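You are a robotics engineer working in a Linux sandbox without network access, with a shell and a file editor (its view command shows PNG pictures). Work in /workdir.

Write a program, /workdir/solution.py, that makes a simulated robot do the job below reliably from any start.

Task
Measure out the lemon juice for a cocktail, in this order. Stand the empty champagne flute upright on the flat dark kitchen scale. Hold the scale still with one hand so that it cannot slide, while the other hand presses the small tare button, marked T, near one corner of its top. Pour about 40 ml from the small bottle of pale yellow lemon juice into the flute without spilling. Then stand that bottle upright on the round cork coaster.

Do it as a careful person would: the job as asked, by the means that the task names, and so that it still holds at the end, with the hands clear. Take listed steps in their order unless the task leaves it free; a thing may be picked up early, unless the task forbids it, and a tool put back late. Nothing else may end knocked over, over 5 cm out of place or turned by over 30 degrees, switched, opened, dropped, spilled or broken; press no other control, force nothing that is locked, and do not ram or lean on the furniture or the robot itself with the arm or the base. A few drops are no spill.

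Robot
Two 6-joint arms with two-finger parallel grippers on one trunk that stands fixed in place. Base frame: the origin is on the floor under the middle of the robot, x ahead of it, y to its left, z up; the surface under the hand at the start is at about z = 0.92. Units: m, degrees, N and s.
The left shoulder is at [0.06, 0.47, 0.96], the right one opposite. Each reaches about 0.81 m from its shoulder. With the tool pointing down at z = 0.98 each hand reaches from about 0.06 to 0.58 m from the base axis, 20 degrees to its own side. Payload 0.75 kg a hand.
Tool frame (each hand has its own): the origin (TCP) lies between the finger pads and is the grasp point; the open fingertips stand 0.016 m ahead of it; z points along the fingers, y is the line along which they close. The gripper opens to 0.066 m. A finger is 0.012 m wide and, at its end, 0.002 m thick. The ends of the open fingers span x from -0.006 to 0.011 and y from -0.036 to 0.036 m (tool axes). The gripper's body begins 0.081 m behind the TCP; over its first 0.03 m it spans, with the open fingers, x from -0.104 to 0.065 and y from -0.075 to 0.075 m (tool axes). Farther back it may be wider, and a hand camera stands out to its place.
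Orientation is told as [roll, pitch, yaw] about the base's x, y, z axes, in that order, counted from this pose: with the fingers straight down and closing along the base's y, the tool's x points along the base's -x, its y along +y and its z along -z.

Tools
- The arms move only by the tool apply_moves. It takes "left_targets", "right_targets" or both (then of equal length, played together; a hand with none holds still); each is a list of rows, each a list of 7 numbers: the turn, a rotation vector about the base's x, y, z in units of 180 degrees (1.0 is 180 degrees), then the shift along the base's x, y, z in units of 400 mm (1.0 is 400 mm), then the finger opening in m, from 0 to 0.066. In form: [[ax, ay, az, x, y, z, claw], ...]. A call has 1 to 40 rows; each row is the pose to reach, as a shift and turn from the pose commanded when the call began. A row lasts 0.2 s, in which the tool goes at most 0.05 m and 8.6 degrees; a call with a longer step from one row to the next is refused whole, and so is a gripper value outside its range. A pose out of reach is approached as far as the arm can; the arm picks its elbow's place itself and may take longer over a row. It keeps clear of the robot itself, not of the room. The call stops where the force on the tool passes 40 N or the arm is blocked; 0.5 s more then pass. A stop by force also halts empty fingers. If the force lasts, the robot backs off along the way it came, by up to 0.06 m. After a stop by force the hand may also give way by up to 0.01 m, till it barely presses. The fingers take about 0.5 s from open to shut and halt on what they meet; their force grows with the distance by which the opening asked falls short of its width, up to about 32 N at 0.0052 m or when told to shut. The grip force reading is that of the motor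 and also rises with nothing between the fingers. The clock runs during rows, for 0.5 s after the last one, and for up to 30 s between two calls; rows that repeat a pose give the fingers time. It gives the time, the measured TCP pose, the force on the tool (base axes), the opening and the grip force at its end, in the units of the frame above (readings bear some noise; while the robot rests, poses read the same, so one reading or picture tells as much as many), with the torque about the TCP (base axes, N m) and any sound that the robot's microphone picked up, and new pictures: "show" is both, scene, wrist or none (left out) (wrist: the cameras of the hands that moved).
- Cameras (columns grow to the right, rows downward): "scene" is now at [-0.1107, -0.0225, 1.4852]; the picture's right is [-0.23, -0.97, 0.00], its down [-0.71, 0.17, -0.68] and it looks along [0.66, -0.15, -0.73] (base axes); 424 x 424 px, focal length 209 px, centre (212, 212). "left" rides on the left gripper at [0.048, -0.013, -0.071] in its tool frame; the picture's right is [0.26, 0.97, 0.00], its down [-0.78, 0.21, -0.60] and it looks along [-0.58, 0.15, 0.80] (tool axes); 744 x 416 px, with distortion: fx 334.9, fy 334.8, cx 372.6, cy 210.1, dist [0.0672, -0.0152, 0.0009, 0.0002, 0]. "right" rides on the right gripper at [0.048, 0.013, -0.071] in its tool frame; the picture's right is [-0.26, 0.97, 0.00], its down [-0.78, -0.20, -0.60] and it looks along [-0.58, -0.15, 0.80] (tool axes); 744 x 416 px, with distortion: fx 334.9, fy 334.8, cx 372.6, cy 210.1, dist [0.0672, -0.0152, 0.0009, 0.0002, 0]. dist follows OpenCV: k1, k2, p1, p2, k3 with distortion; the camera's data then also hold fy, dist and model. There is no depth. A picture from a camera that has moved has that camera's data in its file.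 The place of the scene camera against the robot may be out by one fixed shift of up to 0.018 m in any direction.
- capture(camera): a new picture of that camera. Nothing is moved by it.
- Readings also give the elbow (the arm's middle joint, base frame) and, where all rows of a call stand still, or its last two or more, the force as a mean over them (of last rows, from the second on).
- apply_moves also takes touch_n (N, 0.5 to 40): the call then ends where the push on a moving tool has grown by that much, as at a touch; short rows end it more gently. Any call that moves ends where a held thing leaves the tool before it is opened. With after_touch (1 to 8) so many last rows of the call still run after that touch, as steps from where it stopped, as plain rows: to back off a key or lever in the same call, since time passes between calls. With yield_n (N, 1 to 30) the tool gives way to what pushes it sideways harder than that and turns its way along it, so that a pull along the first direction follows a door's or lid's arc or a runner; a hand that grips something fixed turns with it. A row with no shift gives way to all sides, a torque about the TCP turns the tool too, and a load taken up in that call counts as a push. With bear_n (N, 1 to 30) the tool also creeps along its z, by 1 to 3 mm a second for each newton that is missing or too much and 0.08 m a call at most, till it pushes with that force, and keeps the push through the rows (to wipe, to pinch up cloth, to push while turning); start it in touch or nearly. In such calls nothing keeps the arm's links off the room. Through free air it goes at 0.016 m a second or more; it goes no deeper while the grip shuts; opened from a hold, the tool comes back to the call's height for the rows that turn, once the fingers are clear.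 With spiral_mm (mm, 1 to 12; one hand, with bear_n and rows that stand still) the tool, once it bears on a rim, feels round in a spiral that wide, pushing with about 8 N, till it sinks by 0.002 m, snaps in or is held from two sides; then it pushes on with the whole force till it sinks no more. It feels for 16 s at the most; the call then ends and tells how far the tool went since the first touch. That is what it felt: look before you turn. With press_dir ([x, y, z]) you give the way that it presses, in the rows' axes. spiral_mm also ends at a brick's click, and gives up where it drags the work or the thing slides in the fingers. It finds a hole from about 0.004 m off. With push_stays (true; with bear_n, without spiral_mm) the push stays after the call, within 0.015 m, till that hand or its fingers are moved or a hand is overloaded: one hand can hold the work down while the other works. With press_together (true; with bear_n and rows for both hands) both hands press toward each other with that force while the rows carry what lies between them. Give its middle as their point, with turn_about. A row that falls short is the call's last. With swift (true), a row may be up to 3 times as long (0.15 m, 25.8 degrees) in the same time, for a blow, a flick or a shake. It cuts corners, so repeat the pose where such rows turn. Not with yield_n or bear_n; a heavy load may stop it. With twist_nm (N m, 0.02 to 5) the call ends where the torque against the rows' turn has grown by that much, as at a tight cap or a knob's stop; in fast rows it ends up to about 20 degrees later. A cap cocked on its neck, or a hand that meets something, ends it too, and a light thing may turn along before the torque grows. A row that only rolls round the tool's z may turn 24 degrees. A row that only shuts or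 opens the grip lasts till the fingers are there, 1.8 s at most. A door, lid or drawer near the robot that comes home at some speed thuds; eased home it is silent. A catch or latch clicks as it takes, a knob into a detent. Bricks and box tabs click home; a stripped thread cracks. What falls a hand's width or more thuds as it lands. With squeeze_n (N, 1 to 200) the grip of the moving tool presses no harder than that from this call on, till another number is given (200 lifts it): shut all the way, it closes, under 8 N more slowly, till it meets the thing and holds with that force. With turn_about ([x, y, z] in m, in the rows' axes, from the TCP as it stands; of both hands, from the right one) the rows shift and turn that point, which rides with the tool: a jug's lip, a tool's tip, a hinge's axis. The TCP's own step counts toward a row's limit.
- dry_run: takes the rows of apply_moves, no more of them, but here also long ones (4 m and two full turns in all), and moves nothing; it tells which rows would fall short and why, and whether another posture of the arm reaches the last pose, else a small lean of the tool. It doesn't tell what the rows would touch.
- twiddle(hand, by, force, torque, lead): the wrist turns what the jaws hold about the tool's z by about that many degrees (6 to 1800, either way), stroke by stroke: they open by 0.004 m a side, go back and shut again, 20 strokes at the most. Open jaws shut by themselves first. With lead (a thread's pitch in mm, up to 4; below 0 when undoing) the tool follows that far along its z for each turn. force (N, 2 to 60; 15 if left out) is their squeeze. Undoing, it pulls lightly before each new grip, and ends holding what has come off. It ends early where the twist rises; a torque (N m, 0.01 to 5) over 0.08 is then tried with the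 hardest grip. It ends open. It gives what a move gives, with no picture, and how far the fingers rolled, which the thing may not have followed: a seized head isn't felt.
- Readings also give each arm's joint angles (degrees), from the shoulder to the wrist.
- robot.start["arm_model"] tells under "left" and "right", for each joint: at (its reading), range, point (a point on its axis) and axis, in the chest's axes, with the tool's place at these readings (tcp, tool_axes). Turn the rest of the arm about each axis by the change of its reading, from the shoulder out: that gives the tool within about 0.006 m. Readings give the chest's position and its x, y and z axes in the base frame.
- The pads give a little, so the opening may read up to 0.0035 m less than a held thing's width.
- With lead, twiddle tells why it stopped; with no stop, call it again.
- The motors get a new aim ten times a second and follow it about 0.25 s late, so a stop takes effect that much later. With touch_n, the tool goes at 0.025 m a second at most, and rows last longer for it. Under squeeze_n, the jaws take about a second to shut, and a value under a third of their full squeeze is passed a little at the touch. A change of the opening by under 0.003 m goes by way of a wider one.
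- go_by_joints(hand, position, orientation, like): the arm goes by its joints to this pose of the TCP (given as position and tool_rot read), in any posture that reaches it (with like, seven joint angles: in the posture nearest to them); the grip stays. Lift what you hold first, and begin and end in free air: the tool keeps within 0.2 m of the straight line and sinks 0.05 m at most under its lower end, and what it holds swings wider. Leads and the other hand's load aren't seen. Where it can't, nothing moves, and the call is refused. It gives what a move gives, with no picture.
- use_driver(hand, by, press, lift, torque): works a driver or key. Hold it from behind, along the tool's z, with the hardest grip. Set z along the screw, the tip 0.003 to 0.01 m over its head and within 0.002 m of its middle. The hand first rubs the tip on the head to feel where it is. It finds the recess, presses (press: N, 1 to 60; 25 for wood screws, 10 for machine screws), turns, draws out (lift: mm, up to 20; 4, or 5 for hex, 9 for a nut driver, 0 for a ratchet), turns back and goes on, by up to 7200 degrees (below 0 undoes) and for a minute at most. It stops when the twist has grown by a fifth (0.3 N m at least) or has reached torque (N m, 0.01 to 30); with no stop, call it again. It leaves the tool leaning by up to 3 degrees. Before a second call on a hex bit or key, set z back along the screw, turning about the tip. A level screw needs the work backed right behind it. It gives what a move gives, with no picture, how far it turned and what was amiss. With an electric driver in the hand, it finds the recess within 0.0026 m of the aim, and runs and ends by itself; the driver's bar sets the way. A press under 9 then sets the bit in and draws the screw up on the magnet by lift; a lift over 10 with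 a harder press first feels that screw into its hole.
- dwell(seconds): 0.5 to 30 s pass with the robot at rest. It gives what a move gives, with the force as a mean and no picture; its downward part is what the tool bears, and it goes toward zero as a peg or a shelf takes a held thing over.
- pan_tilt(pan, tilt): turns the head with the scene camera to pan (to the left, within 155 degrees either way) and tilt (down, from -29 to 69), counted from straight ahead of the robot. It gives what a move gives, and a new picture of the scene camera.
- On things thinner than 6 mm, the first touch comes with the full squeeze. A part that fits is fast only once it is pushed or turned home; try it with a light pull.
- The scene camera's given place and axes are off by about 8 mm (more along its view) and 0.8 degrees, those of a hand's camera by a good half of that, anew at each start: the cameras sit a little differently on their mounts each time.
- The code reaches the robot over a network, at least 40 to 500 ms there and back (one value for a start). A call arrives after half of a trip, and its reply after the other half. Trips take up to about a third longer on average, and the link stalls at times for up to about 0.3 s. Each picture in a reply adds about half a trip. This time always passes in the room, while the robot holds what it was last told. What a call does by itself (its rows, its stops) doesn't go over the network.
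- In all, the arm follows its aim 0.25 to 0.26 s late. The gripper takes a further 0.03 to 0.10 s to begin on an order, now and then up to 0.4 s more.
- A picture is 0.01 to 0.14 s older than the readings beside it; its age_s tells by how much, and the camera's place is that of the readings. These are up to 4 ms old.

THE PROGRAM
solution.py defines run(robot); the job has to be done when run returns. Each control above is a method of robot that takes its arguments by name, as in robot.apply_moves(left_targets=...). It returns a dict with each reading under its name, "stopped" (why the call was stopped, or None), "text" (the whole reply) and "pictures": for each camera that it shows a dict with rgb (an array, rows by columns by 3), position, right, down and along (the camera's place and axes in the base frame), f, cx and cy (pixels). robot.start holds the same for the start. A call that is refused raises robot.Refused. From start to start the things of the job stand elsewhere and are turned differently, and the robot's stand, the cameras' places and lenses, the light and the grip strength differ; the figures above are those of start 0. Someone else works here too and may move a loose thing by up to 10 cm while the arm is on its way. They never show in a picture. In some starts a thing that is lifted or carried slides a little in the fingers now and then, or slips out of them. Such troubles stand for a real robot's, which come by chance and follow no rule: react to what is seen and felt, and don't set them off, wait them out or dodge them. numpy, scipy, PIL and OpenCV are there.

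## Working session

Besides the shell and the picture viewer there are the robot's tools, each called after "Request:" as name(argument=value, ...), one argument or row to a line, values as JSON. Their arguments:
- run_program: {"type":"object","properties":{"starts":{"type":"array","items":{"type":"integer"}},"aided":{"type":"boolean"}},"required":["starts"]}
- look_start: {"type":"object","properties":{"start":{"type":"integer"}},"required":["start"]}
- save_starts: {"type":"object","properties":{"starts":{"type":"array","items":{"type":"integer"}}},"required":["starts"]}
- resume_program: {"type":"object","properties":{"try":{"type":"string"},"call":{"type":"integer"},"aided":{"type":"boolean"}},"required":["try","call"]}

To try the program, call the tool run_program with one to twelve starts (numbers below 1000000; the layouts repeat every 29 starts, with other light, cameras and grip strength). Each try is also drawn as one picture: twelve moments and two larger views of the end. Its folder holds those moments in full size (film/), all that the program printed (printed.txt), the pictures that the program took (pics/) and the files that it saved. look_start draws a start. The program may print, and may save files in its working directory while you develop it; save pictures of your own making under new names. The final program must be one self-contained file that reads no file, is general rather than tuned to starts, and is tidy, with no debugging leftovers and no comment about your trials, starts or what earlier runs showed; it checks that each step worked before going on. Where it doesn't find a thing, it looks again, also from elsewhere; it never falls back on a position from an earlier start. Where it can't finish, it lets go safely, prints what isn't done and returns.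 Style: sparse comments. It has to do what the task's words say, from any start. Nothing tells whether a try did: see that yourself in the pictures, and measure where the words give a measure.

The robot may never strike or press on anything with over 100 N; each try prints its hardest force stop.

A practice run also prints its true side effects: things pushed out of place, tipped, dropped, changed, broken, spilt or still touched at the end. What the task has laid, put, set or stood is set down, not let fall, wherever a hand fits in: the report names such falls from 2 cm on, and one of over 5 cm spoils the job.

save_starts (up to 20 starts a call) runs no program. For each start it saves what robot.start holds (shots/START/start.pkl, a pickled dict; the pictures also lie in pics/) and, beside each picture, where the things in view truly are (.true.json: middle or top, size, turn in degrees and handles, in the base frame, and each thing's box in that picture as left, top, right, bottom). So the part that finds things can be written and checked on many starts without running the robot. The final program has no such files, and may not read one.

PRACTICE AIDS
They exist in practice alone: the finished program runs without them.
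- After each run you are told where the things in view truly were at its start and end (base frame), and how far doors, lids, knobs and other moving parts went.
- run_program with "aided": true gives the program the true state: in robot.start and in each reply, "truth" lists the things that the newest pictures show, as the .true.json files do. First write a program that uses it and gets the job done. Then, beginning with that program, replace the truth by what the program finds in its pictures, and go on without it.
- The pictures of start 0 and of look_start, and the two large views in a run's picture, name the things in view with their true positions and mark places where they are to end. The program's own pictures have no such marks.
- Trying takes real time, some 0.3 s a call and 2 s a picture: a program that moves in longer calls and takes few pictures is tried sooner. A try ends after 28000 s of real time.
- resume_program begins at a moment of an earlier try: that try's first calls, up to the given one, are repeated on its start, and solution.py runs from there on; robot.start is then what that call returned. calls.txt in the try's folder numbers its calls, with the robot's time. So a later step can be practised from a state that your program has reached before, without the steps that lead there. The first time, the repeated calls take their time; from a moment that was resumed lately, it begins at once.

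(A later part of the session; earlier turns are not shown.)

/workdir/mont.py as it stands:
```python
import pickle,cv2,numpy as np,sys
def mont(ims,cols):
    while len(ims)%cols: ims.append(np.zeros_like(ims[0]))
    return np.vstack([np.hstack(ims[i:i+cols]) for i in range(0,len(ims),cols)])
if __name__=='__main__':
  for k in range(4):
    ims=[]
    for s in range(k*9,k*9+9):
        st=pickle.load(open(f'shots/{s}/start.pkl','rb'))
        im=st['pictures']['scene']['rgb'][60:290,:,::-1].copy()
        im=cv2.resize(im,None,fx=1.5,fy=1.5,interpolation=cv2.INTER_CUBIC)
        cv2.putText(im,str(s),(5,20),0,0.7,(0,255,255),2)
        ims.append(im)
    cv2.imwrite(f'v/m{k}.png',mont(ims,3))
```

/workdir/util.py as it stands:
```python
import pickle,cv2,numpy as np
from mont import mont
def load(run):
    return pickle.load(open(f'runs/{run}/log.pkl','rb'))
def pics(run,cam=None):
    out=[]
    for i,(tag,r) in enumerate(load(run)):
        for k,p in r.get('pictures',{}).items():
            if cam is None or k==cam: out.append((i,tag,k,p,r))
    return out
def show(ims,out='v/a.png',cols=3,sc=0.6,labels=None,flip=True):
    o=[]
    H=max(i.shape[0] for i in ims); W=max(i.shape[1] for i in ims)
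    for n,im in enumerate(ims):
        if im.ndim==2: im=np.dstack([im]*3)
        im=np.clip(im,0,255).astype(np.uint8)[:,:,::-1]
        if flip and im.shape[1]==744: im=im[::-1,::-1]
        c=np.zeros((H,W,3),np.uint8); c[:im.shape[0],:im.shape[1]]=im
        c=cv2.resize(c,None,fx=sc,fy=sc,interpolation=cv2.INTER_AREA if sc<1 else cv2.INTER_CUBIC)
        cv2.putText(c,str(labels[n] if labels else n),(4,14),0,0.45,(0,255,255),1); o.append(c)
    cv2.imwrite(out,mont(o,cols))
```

```bash
cd /workdir && sed -n 961,1421p solution.py
```

```text
            if not thing.seen:
                self.park(self.other(arm))
                self.relocate(arm, thing)
        for arm in self.arms:
            self.park(arm)
        foot, (score,) = self.coaster.match([self.overview(0, 45)], self.coaster.foot, 0.06)
        if score > 0.3:
            self.head_error += self.coaster.foot - foot

    def resting(self, thing, spots):
        """The spots at the height of what the thing would stand on there."""
        height = TABLE + (SCALE_TOP - TABLE) * self.scale.covers(spots)
        if thing is not self.coaster and self.coaster.foot is not None:
            height = height + COASTER.height * (gap(spots, self.coaster.foot) < COASTER.radius)
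        return spots * [1, 1, 0] + height[..., None] * UP

    def seek(self, arm, thing):
        """Looks for a thing till two pictures from different sides agree on it."""
        places = self.resting(thing, COUNTER)
        allowed = np.min([gap(places, each.kin.shoulder) for each in self.arms], 0) < 0.8
        for other in self.glassware():
            if other is not thing and other.seen:
                allowed &= (gap(places, other.foot) > 0.045) | (places[:, 2] < other.foot[2] - 0.003)
        sweep = [np.array([0.56, y * arm.side, TABLE]) for y in (0.3, 0.1, 0.45, -0.1)]
        if thing.foot is not None:
            sweep.insert(0, thing.foot)
        thing.foot = None
        for attempt, spot in enumerate(sweep):
            if attempt or thing is self.flute or not thing.votes.any():
                for swing in (-20, 20):
                    thing.vote(self.look(arm, spot + 0.04 * UP, 0.36, 72, swing, sight=22), places)
            for _ in range(2):
                views, foot = [], thing.likeliest(places, allowed)
                for swing in (20, -15):
                    views.append(self.look_at(arm, thing, foot, swing))
                    thing.vote(views[-1], places)
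                    foot, scores = thing.match(views, foot, 0.02)
                    if scores.max() < 0.6 * thing.enough:
                        break
                if len(views) == 2 and scores.mean() > thing.enough and scores.min() > 0.6 * thing.enough:
                    thing.foot, thing.seen, thing.doubt = foot, True, 0.0025 ** 2 * np.eye(2)
                    return
                allowed &= gap(places, foot) > 0.02
        raise Trouble(f'the {thing.name} was not found')

    def track(self, thing, view):
        """Refines a thing's place from a new picture, and tells whether it is still there."""
        foot, (score,) = thing.match([view], thing.foot, 0.01 if thing.seen else 0.02)
        elsewhere, (rival,) = thing.match([view], thing.foot, 0.11)
        if score < 0.8 * thing.enough or (score < rival - 0.12 and self.resting(thing, elsewhere)[2] == foot[2]):
            thing.forget()
            return False
        thing.refine(foot, view)
        return True

    def relocate(self, arm, thing):
        if thing.foot is not None:
            thing.foot = self.resting(thing, thing.foot)
        if thing.foot is None or not self.track(thing, self.look_at(arm, thing, thing.foot)):
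            self.seek(arm, thing)

    def coaster_stayed(self):
        """Tells from the head whether the coaster is still in place, and follows it if it plainly is not."""
        view, old = self.overview(0, 45), self.coaster.foot
        (here,), (seen,) = self.coaster.score(view, old[None], True)
        foot, (score,) = self.coaster.match([view], old, 0.11)
        if seen < 0.3 or score < 0.35 or here > 0.6 * score * seen or gap(foot, old) < 0.012:
            return True
        self.coaster.foot = foot
        return False

    def scale_stayed(self, view):
        """Refines the scale's pose from a new picture, and tells whether it is still there."""
        scale = fit_scale(view, self.scale)
        if scale.quality > 0.5:
            self.scale = scale.flat()
        return scale.quality > 0.5

    def read_scale(self, arm, shun=(), legible=True):
        """Finds a stance from which the scale is seen and its display can be read; returns the picture and the grams."""
        for distance, dip, swing in ((0.22, 64, 0), (0.25, 56, 25), (0.3, 72, -25), (0.36, 52, 0)):
            show = [(self.scale.corners(DISPLAY, DISPLAY_SIZE), 60), (self.scale.corners(0, SCALE_SIZE), 4),
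                    (self.scale.corners(PAN + 0.02 * UP, (0.04, 0.04)), 6),
                    (self.scale.corners(PAN + 0.07 * UP, (0.04, 0.04)), 3)]
            view = self.look(arm, self.scale.at(DISPLAY / 3), distance, dip, swing, sight=21, show=show, shun=shun)
            if not self.scale_stayed(view):
                scale = find_scale(view, self.scale, 0.13, 45 * DEG)
                if scale.quality < 0.5:
                    continue
                if self.scale.covers(self.flute.foot) and not self.left.held:
                    self.flute.foot = scale.flat().at((self.flute.foot - self.scale.origin) @ self.scale.axes)
                    self.flute.forget()
                self.scale = scale.flat()
            grams = read_display(view, self.scale)
            if grams is not None or not legible:
                return view, grams
        raise Trouble('the scale could not be read')


# ---------------------------------------------------------------- the job

FINGER_TIP = np.array([0.007, 0, 0.017])
DOSE = 41  # grams in 40 ml of lemon juice
HOVER = 0.015
FLUTE_TAPER = 0.12  # change of width with height where it is gripped


class Job(Bar):
    def __init__(self, robot):
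        super().__init__(robot)
        self.tared, self.grams = False, 0
        self.pour_way, self.lip_height = None, 0.025

    def open_steps(self):
        """What is still to do, in order, as (words, method)."""
        flute, bottle, coaster = self.flute, self.bottle, self.coaster
        on_pan = flute.seen and gap(flute.foot, self.scale.at(PAN)) < 0.045
        on_coaster = bottle.seen and coaster.seen and not self.right.held and gap(bottle.foot, coaster.foot) < 0.016
        steps = [(self.scale, 'find the scale', self.survey),
                 (flute.seen and bottle.seen and coaster.seen, 'find the flute, the bottle and the coaster', self.find_things),
                 (on_pan, 'stand the flute on the scale', self.stand_flute),
                 (self.tared, 'tare the scale', self.tare),
                 (self.grams >= DOSE - 3, 'pour 40 ml of juice', self.pour),
                 (on_coaster, 'stand the bottle on the coaster', self.stand_bottle)]
        return [(words, method) for done, words, method in steps if not done]

    # ------------------------------------------------------------ handling

    def grasp(self, arm, thing, height, depth, dips, squeeze, then):
        """Closes in on a thing under the camera's watch and grips it, so that it can also be brought to the place then."""
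        def stages(heading, dip):
            spot, ahead = thing.foot + height * UP, level(heading)
            return [(spot - 0.1 * ahead + 0.015 * UP, attitude(heading, 52 * DEG)),
                    (spot - 0.06 * ahead, attitude(heading, np.maximum(dip, 38 * DEG))),
                    (spot - 0.04 * ahead, attitude(heading, dip)), (spot - depth * ahead, attitude(heading, dip))]

        self.park(self.other(arm))
        self.relocate(arm, thing)
        swing, dip = lattice(span(80 * DEG, 8 * DEG), np.array(dips) * DEG).T
        heading = azimuth(thing.foot - arm.kin.shoulder) + swing
        spare = np.minimum(arm.kin.inverse(thing.foot + (height + 0.085) * UP, attitude(heading, dip))[1],
                           arm.kin.inverse(then + (height + 0.06) * UP, attitude(azimuth(then - arm.kin.shoulder), dip))[1])
        best = cheapest(arm, (swing / (30 * DEG)) ** 2 + ((dip - dip[0]) / (8 * DEG)) ** 2 + 30 * short_of(spare, 0.5)
                        + self.strain(arm, stages(heading, dip), touch=thing))
        way = heading[best], dip[best]
        self.reach(arm, *stages(*way)[0])
        for stage in (1, 2):
            if not self.track(thing, arm.view()):
                self.back_off(arm)
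                raise Trouble(f'the {thing.name} is no longer in its place')
            arm.move(*stages(*way)[stage], within=0.004)
        arm.move(*stages(*way)[3], speed=0.01, within=0.0015)
        arm.fingers(0, rows=8, squeeze_n=squeeze)
        if abs(arm.width - 2 * thing.body.radius_at(height)) > 0.005:
            thing.forget()
            self.let_go(arm)
            raise Trouble(f'the {thing.name} was not gripped')
        position, axes = arm.pose
        arm.held, arm.held_width = thing, arm.width
        arm.held_axes, arm.held_foot = axes.T, axes.T @ (thing.foot - position) * [1, 0, 1]

    @staticmethod
    def holding(arm, foot, heading):
        """The tool's pose that has the load upright with its foot here."""
        upright = arm.held_axes.T
        axes = about(2, heading - azimuth(upright[:, 2])) @ upright
        return foot - apply(axes, arm.held_foot), axes

    def slid(self, arm):
        """Tells from the grip's width whether the tapering flute has slid in the fingers, and allows for it."""
        slide = (arm.held_width - arm.width) / FLUTE_TAPER
        if arm.held is not self.flute or abs(slide) < 0.004:
            return False
        arm.held_foot, arm.held_width = arm.held_foot - slide * arm.held_axes[:, 2], arm.width
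        return True

    @staticmethod
    def swung(arm, view, most):
        """Tells from a side view whether the load has swung between the fingers, and allows for it."""
        position, axes = arm.pose
        pitch, up, ahead = lattice(span(most, 2 * DEG), span(0.01, 0.002), span(0.01, 0.002)).T
        swings, slack = about(1, pitch), up[:, None] * UP + ahead[:, None] * level(azimuth(axes[:, 2]))
        feet = position + apply(axes @ swings, arm.held_foot) + slack
        score = arm.held.body.line_score(view, feet, False, axes @ swings @ arm.held_axes)[0]
        best = score.argmax()
        if score[best] < max(0.18, score[abs(pitch) < 5 * DEG].max() + 0.04):
            return False
        arm.held_foot, arm.held_axes = swings[best] @ arm.held_foot, swings[best] @ arm.held_axes
        return True

    def way_to(self, arm, spot):
        """Places of the foot and headings that bring the load to just over a spot, no higher than need be."""
        foot, before = arm.load[0], azimuth(arm.pose[1][:, 2])
        swing, lift, aside = lattice(span(70 * DEG, 10 * DEG), [0.03, 0.07, 0.19], span(0.15, 0.05)).T
        heading, height = azimuth(spot - arm.kin.shoulder) + swing, (SCALE_TOP + lift)[:, None] * UP
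        middle = (foot + spot) / 2 * [1, 1, 0]
        keys = [(foot * [1, 1, 0] + height, before + 0 * swing),
                (middle + aside[:, None] * level(azimuth(arm.kin.shoulder - middle)) + height, (before + heading) / 2),
                (spot * [1, 1, 0] + height, heading), (spot + HOVER * UP + 0 * height, heading)]
        best = cheapest(arm, (swing / (30 * DEG)) ** 2 + 40 * lift + (aside / 0.07) ** 2
                        + self.strain(arm, [self.holding(arm, *key) for key in keys], here=True))
        return np.array([np.r_[foot[best], heading[best]] for foot, heading in keys])

    def carry(self, arm, spot):
        """Goes in short legs, and lifts the load clear again whenever it has slid."""
        keys = self.way_to(arm, spot)
        legs = [np.linspace(a, b, int(gap(a, b) / 0.05) + 2)[1:] for a, b in zip(keys, keys[1:])]
        for stop in np.vstack([keys[0], *legs]):
            for _ in range(3):
                arm.move(*self.holding(arm, stop[:3], stop[3]), speed=0.015)
                if not self.slid(arm):
                    break
        arm.move(*self.holding(arm, keys[-1, :3], keys[-1, 3]), within=0.003)

    def set_down(self, arm):
        """Lowers the load till it stands, and lets it go."""
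        floor = self.resting(arm.held, arm.load[0])[2]
        for depth in np.arange(0.006, 0.045, 0.007):
            self.slid(arm)
            position, axes = arm.pose
            arm.move(position + (floor - depth - arm.load[0][2]) * UP, axes, speed=0.005, hold=2, free=False)
            if arm.load[0][2] > floor - depth + 0.003:
                break
        self.let_go(arm)

    def let_go(self, arm):
        if arm.held:
            arm.held.forget()
            arm.held.foot, arm.held = self.resting(arm.held, arm.load[0]), None
        arm.fingers(min(arm.width + 0.004, OPEN), rows=2)
        arm.fingers(OPEN)
        self.back_off(arm)

    @staticmethod
    def back_off(arm):
        position, axes = arm.pose
        arm.move(position - 0.07 * level(azimuth(axes[:, 2])) + 0.015 * UP, axes, speed=0.012)

    @staticmethod
    def lift_off(arm):
        arm.move(arm.pose[0] + 0.07 * UP, speed=0.02)
        arm.fingers(OPEN, rows=1)

    def clear_hands(self):
        """Puts back what is held and takes both hands out of the way."""
        for arm in (self.right, self.left):
            if arm.lost_load():
                self.let_go(arm)
            elif arm.held:
                if arm is self.right and self.tilt() > 10:
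                    self.tip_to(0, 0.03)
            elif arm.grip < OPEN:
                self.lift_off(arm)
        for arm in sorted(self.arms, key=lambda arm: bool(arm.held)):
            if arm.held:
                if gap(arm.load[0], arm.held.foot) > 0.015:
                    with suppress(Trouble):
                        self.carry(arm, self.resting(arm.held, arm.held.foot))
                self.set_down(arm)
            self.park(arm)

    # ------------------------------------------------------------ the flute

    def flute_spot(self):
        """The middle of the pan, or a little nearer to the pouring arm where that is at full stretch."""
        centre, shoulder = self.scale.at(PAN), self.right.kin.shoulder
        return centre + np.clip(gap(centre, shoulder) - 0.75, 0, 0.025) * level(azimuth(shoulder - centre))

    def stand_flute(self):
        arm = self.left
        self.grasp(arm, self.flute, 0.088, 0, (45, 38, 30, 22), 20, self.flute_spot())
        for _ in range(4):
            way = arm.straight(*(self.holding(arm, key[:3], key[3]) for key in self.way_to(arm, self.flute_spot())))
            self.read_scale(self.right, shun=way[::-8][::-1], legible=False)
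            self.carry(arm, self.flute_spot())
            view = self.right.view()
            if not self.slid(arm) and not self.swung(arm, view, 40 * DEG) and self.scale_stayed(view):
                break
        else:
            raise Trouble('the flute does not come to hang straight over the pan')
        self.set_down(arm)
        self.park(self.right)
        view, grams = self.read_scale(arm)
        if not self.tared and grams < 30:
            raise Trouble('the scale does not bear the flute')
        self.track(self.flute, view)

    # ------------------------------------------------------------ the tare

    def press(self, arm, local, newtons):
        """Leans the shut finger tips on a spot of the scale."""
        spot = self.scale.at(local)
        swing, dip = lattice(span(60 * DEG, 7.5 * DEG), np.arange(45, 76, 5) * DEG).T
        axes = attitude(azimuth(spot - arm.kin.shoulder) + swing, dip)
        tips = apply(axes, FINGER_TIP)
        best = cheapest(arm, ((swing + arm.side * 15 * DEG) / (25 * DEG)) ** 2 + ((dip - 60 * DEG) / (10 * DEG)) ** 2
                        + self.strain(arm, [(spot - tips + 0.07 * UP, axes)], touch=self.scale)
                        + self.strain(arm, [(spot - tips + 0.07 * UP, axes), (spot - tips, axes)], width=0, touch=self.scale))
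        axes, tip = axes[best], tips[best]
        self.reach(arm, spot - tip + 0.07 * UP, axes)
        arm.fingers(0, squeeze_n=10)
        if arm is self.left:
            self.expect_scale(spot, local, shun=arm.straight((spot - tip, axes))[-1:])
        arm.move(spot - tip + 0.008 * UP, axes, speed=0.012, within=0.0015)
        arm.move(spot - tip - 0.004 * UP, axes, speed=0.006, free=False)
        arm.push(FINGER_TIP, newtons)
        miss = arm.pose[0] + arm.pose[1] @ FINGER_TIP - spot
        if abs(miss[2]) > 0.008:
            raise Trouble(f'the {arm.name} hand does not bear on the scale')
        return spot

    def expect_scale(self, spot, local, shun=()):
        self.read_scale(self.right, shun, legible=False)
        if gap(spot, self.scale.at(local)) > 0.01:
            raise Trouble('the scale has moved')

    def tare(self):
        self.expect_scale(self.press(self.left, HOLD_SPOT, 10), HOLD_SPOT)
        self.press(self.right, BUTTON, 5)
        for arm in (self.right, self.left):
            self.lift_off(arm)
        self.park(self.left)
        view, grams = self.read_scale(self.right)
        if grams:
            raise Trouble(f'the scale shows {grams} g after the tare')
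        self.tared = True
        self.track(self.flute, view)

    # ------------------------------------------------------------ the juice

    def grasp_bottle(self, then):
        self.grasp(self.right, self.bottle, 0.103, 0.004, (6, 12, 18), 200, then)

    def pouring(self, tilt, way=None):
        """The tool's pose with the bottle tilted to one side (degrees): its lip over the flute, or on the way there."""
        arm, (heading, side) = self.right, way or self.pour_way
        upright = self.holding(arm, np.zeros(3), heading)[1]
        toward = level(heading + side * np.pi / 2)
        tipped = turn(np.cross(UP, toward) * tilt * DEG)
        lip = apply(tipped, apply(upright, arm.held_foot) + BOTTLE.height * UP + BOTTLE.radii[-1] * toward)
        early = max(1 - tilt / 62, 0)
        rise = self.lip_height + 0.018 * (np.cos(tilt * DEG) - 0.15) - 0.043 * early ** 2
        short = 0.003 * toward + early * (0.085 * toward + 0.03 * level(heading))
        return self.flute.foot + (FLUTE.height + rise) * UP - short - lip, tipped @ upright

    def tilt(self):
        return np.arccos(min(self.right.load[1][2, 2], 1)) / DEG

    def tip_to(self, tilt, speed):
        steps = np.linspace(self.tilt(), tilt, int(abs(tilt - self.tilt()) / 5) + 2)[1:]
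        self.right.follow(self.right.straight(*map(self.pouring, steps)), speed, hold=0)

    def expect_flute(self, view):
        before = self.flute.foot
        view.blank(*self.right.all_balls(self.right.q), np.linalg.norm(before + FLUTE.height * UP - view.place))
        if not self.track(self.flute, view) or gap(before, self.flute.foot) > 0.007:
            self.flute.forget()
            raise Trouble('the flute is no longer in its place')

    def weigh(self):
        """The time and the display's grams, as the left camera sees them."""
        for _ in range(2):
            view = self.left.view()
            grams = read_display(view, self.scale)
            if grams is None and self.scale_stayed(view):
                grams = read_display(view, self.scale)
            if grams is not None:
                self.bottle.score = bottle_score(grams)
                return self.right.time, grams
        raise Trouble('the display could not be read')

    def trickle(self, tilt):
        """Tips the bottle on by small steps, for a flow that slackens toward the dose; returns the last tilt."""
        then, before, flow = self.right.time, self.grams, 0.0
        for _ in range(60):
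            missing = DOSE - before
            if flow >= np.clip(missing / 8, 0.8, 2):
                self.right.wait(0.5)
            else:
                tilt += 1.5 if before < 2 else np.clip(missing / 15, 0.6, 1.3)
                self.tip_to(tilt, 0.012)
            now, grams = self.weigh()
            if grams > before + 8 * (now - then):  # more than can flow: a finger rests on the rim
                self.lip_height += 0.003
                self.tip_to(tilt, 0.012)
                now, grams = self.weigh()
            flow = (grams - before) / (now - then)
            if grams + flow * (0.4 + 0.5 * (now - then)) >= DOSE - 1 or (grams >= DOSE - 3 and flow < 0.8):
                return tilt
            then, before = now, grams
            if tilt > 89 + 0.25 * grams:
                break
        raise Trouble('no juice arrives in the flute')

    def pour(self):
        arm = self.right
        self.grasp_bottle(max(self.coaster.foot, self.flute.foot, key=lambda spot: gap(spot, arm.kin.shoulder)))
        raised = self.holding(arm, np.r_[arm.load[0][:2], SCALE_TOP + 0.02], azimuth(arm.pose[1][:, 2]))
        swing, side = lattice(span(60 * DEG, 5 * DEG), [1, -1]).T
        heading = azimuth(self.flute.foot - arm.kin.shoulder) + swing
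        keys = [raised] + [self.pouring(tilt, (heading, side)) for tilt in (0, 31, 62, 78, 96)]
        best = cheapest(arm, (swing / (30 * DEG)) ** 2 + 3 * (side < 0) + self.strain(arm, keys[:2], here=True)
                        + self.strain(arm, keys, here=True, touch=self.flute))
        self.pour_way = heading[best], side[best]
        way = arm.straight(raised, *map(self.pouring, (0, 31, 62, 84)))
        view, self.grams = self.read_scale(self.left, shun=way[::-7][::-1])
        self.expect_flute(view)
        arm.move(*raised, speed=0.01)
        arm.move(*self.pouring(0), speed=0.02, within=0.004)
        self.tip_to(62, 0.02)
        self.expect_flute(self.left.view())
        arm.move(*self.pouring(64), within=0.002)
        tilt = 69 + 0.15 * self.grams
        for _ in range(3):
            if self.grams >= DOSE - 3:
                break
            tilt = self.trickle(tilt) - 2
            self.tip_to(tilt - 12, 0.03)
            arm.wait(2.5)
            self.grams = self.weigh()[1]
        self.tip_to(0, 0.02)
        if self.grams < DOSE - 3:
            raise Trouble(f'the flute holds only {self.grams} g')
        self.swung(arm, self.left.view(), 14 * DEG)
        self.park(self.left)

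    def stand_bottle(self):
        arm = self.right
        if not arm.held:
            self.relocate(arm, self.coaster)
            self.grasp_bottle(self.coaster.foot)
        self.coaster_stayed()
        for _ in range(3):
            self.carry(arm, self.coaster.foot + COASTER.height * UP)
            if self.coaster_stayed():
                break
        self.set_down(arm)
        self.coaster.forget()


def run(robot):
    def attempt(step):
        try:
            step()
        except (Trouble, robot.Refused) as trouble:
            print(f'Setback: {trouble}.')
            return False
        return True

    job, setbacks = Job(robot), []
    for _ in range(30):
        steps = job.open_steps()
        if not steps or setbacks.count(steps[0]) > 3:
            break
        if not attempt(steps[0][1]):
            setbacks.append(steps[0])
            if not any(attempt(job.clear_hands) for _ in range(3)):
                break
    attempt(job.clear_hands)
    left_over = [words for words, _ in job.open_steps()]
    print('Not done: ' + '; '.join(left_over) + '.' if left_over else f'Done: the scale shows {job.grams} g of juice.')
```

```bash
cd /workdir && cat > t42.py <<'EOF'
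import glob,cv2,itertools
from util import show
runs=sorted(glob.glob('runs/018_*'))+sorted(glob.glob('runs/019_*'))
ims,labels=[],[]
for r in runs:
    fs=sorted(glob.glob(f'{r}/pics/*.png'))
    groups=[(k,list(g)) for k,g in itertools.groupby(fs,key=lambda f:f[:-4].split('_')[-1])]
    print(r,[(k,len(g)) for k,g in groups])
    idx=[i for i,(k,g) in enumerate(groups) if k=='scene' and i>2][0]
    g=[g for k,g in groups[idx:] if k=='right'][0]
    ims.append(cv2.imread(g[-1])[:,:,::-1]); labels.append(r.split('/')[1]+' '+g[-1].split('/')[-1])
show(ims,cols=3,sc=.7,labels=labels)
EOF
python3 t42.py
```

```text
runs/018_start11624 [('left', 1), ('right', 1), ('scene', 2), ('left', 7), ('right', 11), ('left', 4), ('scene', 1), ('left', 3), ('right', 2), ('left', 1), ('right', 6), ('left', 27), ('scene', 2), ('right', 2), ('scene', 1)]
runs/018_start14526 [('left', 1), ('right', 1), ('scene', 2), ('left', 7), ('right', 11), ('left', 4), ('scene', 1), ('left', 3), ('right', 2), ('left', 1), ('right', 6), ('left', 25), ('scene', 2), ('right', 2), ('scene', 1)]
runs/018_start17428 [('left', 1), ('right', 1), ('scene', 2), ('left', 7), ('right', 11), ('left', 4), ('scene', 1), ('left', 3), ('right', 2), ('left', 1), ('right', 6), ('left', 22), ('scene', 2), ('right', 2), ('scene', 1)]
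runs/018_start2903 [('left', 1), ('right', 1), ('scene', 2), ('left', 7), ('right', 11), ('left', 4), ('scene', 1), ('left', 3), ('right', 2), ('left', 1), ('right', 6), ('left', 24), ('scene', 2), ('right', 2), ('scene', 1)]
runs/018_start5820 [('left', 1), ('right', 1), ('scene', 2), ('left', 7), ('right', 11), ('left', 4), ('scene', 1), ('left', 3), ('right', 2), ('left', 1), ('right', 6), ('left', 25), ('scene', 2), ('right', 2), ('scene', 1)]
runs/018_start8722 [('left', 1), ('right', 1), ('scene', 2), ('left', 7), ('right', 11), ('left', 4), ('scene', 1), ('left', 3), ('right', 2), ('left', 1), ('right', 6), ('left', 23), ('scene', 2), ('right', 2), ('scene', 1)]
runs/019_start20323 [('left', 1), ('right', 1), ('scene', 2), ('left', 7), ('right', 11), ('left', 4), ('scene', 1), ('left', 3), ('right', 2), ('left', 1), ('right', 6), ('left', 25), ('scene', 2), ('right', 2), ('scene', 1)]
runs/019_start23225 [('left', 1), ('right', 1), ('scene', 2), ('left', 7), ('right', 11), ('left', 4), ('scene', 1), ('left', 3), ('right', 2), ('left', 1), ('right', 6), ('left', 23), ('scene', 2), ('right', 2), ('scene', 1)]
runs/019_start26118 [('left', 1), ('right', 1), ('scene', 2), ('left', 7), ('right', 11), ('left', 4), ('scene', 1), ('left', 3), ('right', 2), ('left', 1), ('right', 6), ('left', 26), ('scene', 2), ('right', 2), ('scene', 1)]
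runs/019_start29016 [('left', 1), ('right', 1), ('scene', 2), ('left', 7), ('right', 11), ('left', 4), ('scene', 1), ('left', 3), ('right', 2), ('left', 1), ('right', 6), ('left', 22), ('scene', 2), ('right', 2), ('scene', 1)]
runs/019_start31918 [('left', 1), ('right', 1), ('scene', 2), ('left', 7), ('right', 11), ('left', 4), ('scene', 1), ('left', 3), ('right', 2), ('left', 1), ('right', 6), ('left', 27), ('scene', 2), ('right', 2), ('scene', 1)]
runs/019_start34801 [('left', 1), ('right', 1), ('scene', 2), ('left', 7), ('right', 11), ('left', 4), ('scene', 1), ('left', 3), ('right', 2), ('left', 1), ('right', 6), ('left', 28), ('scene', 2), ('right', 2), ('scene', 1)]
```

View /workdir/v/a.png

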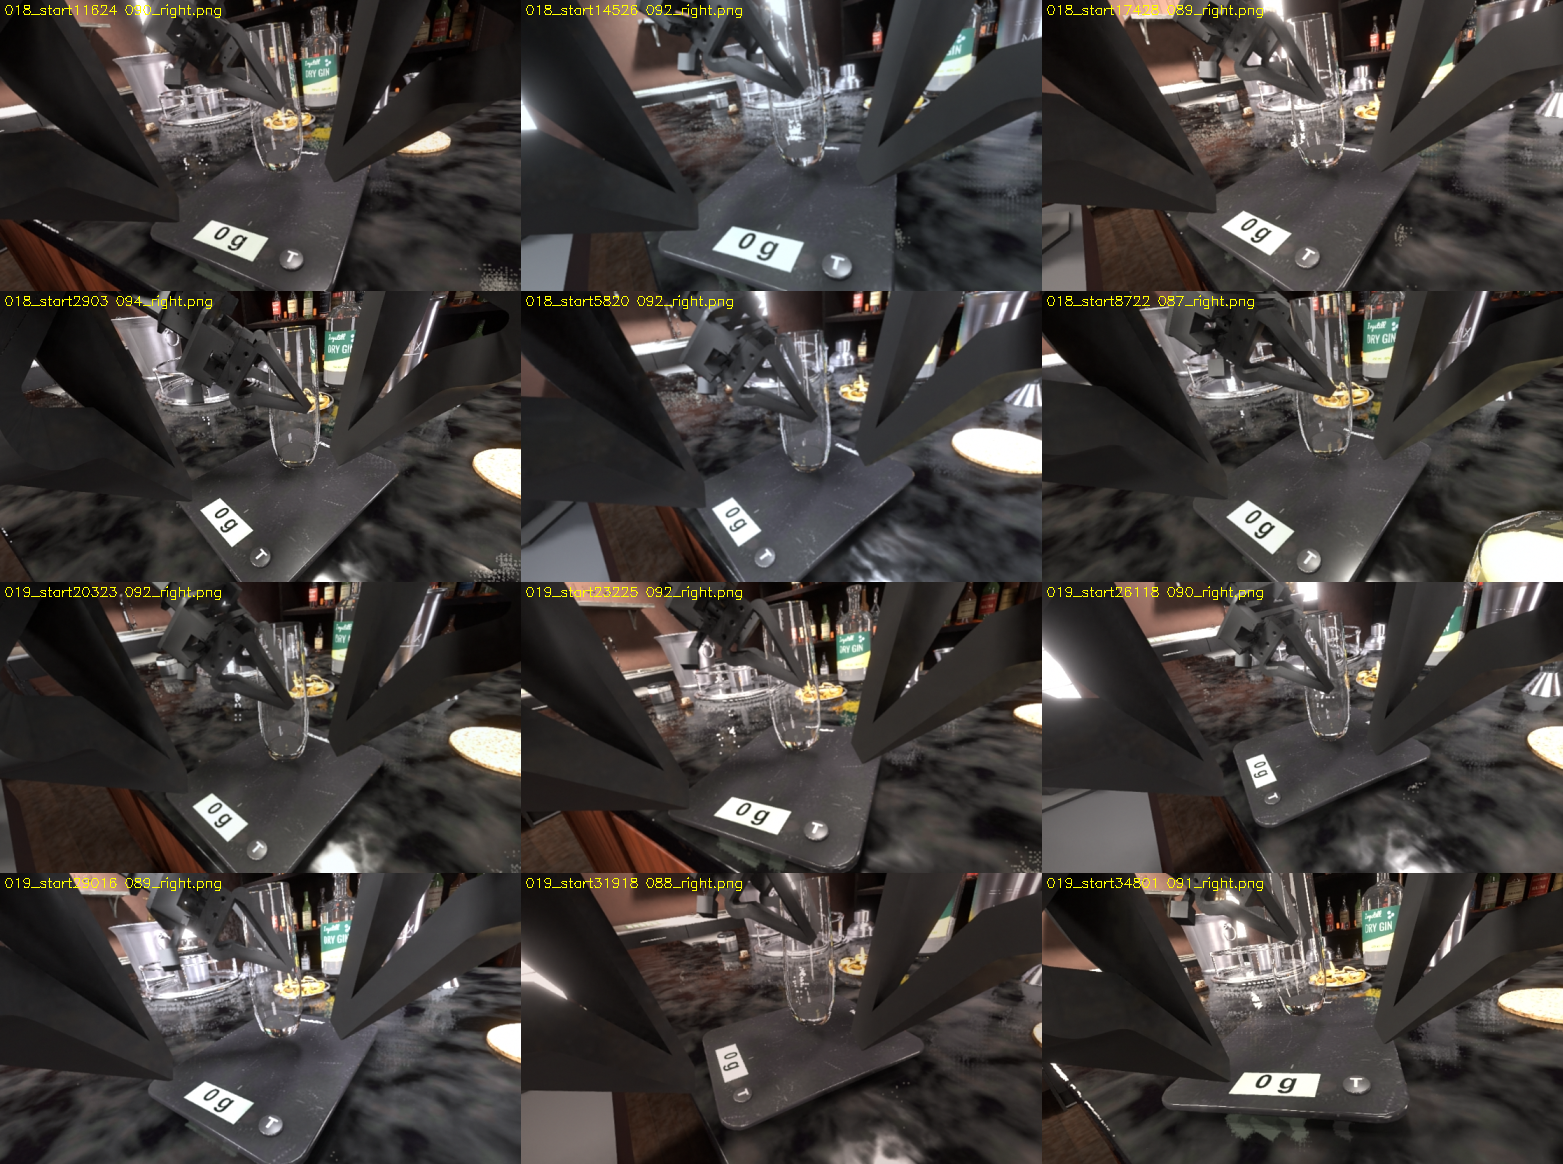

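```bash
cd /workdir && python3 - <<'EOF'
import glob
for r in sorted(glob.glob('runs/018_*'))+sorted(glob.glob('runs/019_*')):
    rows=[l.split() for l in open(r+'/calls.txt')]
    caps=[i for i,x in enumerate(rows) if x[-1]=='capture']
    a,b=caps[25],caps[26]
    t=[float(x[1]) for x in rows[a:b+1]]
    print(r, b-a-1, [round(y-x,1) for x,y in zip(t,t[1:])][:-1])
EOF
cmp solution.py runs/019_start34801/solution.py && echo unchanged
```

```text
runs/018_start11624 10 [2.4, 1.8, 1.7, 1.6, 1.6, 1.7, 1.6, 1.3, 1.4, 1.1]
runs/018_start14526 9 [2.3, 1.8, 1.7, 1.7, 1.9, 1.7, 1.7, 1.3, 1.3]
runs/018_start17428 9 [2.5, 1.8, 1.6, 1.6, 1.6, 1.7, 1.8, 1.6, 1.3]
runs/018_start2903 12 [2.1, 1.8, 1.7, 1.6, 1.1, 1.6, 1.6, 1.6, 1.3, 1.2, 1.2, 1.2]
runs/018_start5820 9 [2.1, 1.6, 1.7, 1.6, 1.6, 1.6, 1.7, 1.2, 1.1]
runs/018_start8722 7 [2.8, 2.7, 2.5, 2.4, 2.5, 1.8, 1.3]
runs/019_start20323 11 [2.4, 1.7, 1.7, 1.8, 1.7, 1.7, 1.8, 1.3, 1.3, 1.3, 1.4]
runs/019_start23225 13 [2.1, 1.8, 1.5, 1.6, 1.6, 1.5, 1.5, 1.6, 1.6, 1.1, 1.2, 1.1, 1.2]
runs/019_start26118 9 [2.0, 1.9, 1.8, 1.7, 1.6, 1.6, 1.7, 1.2, 1.1]
runs/019_start29016 9 [2.3, 2.0, 1.7, 1.7, 1.6, 1.9, 1.7, 1.5, 1.3]
runs/019_start31918 10 [2.1, 1.3, 1.6, 1.8, 1.6, 1.6, 1.5, 1.6, 1.2, 1.0]
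runs/019_start34801 9 [2.0, 1.6, 1.4, 1.4, 1.4, 1.4, 1.4, 1.2, 1.0]
unchanged
```

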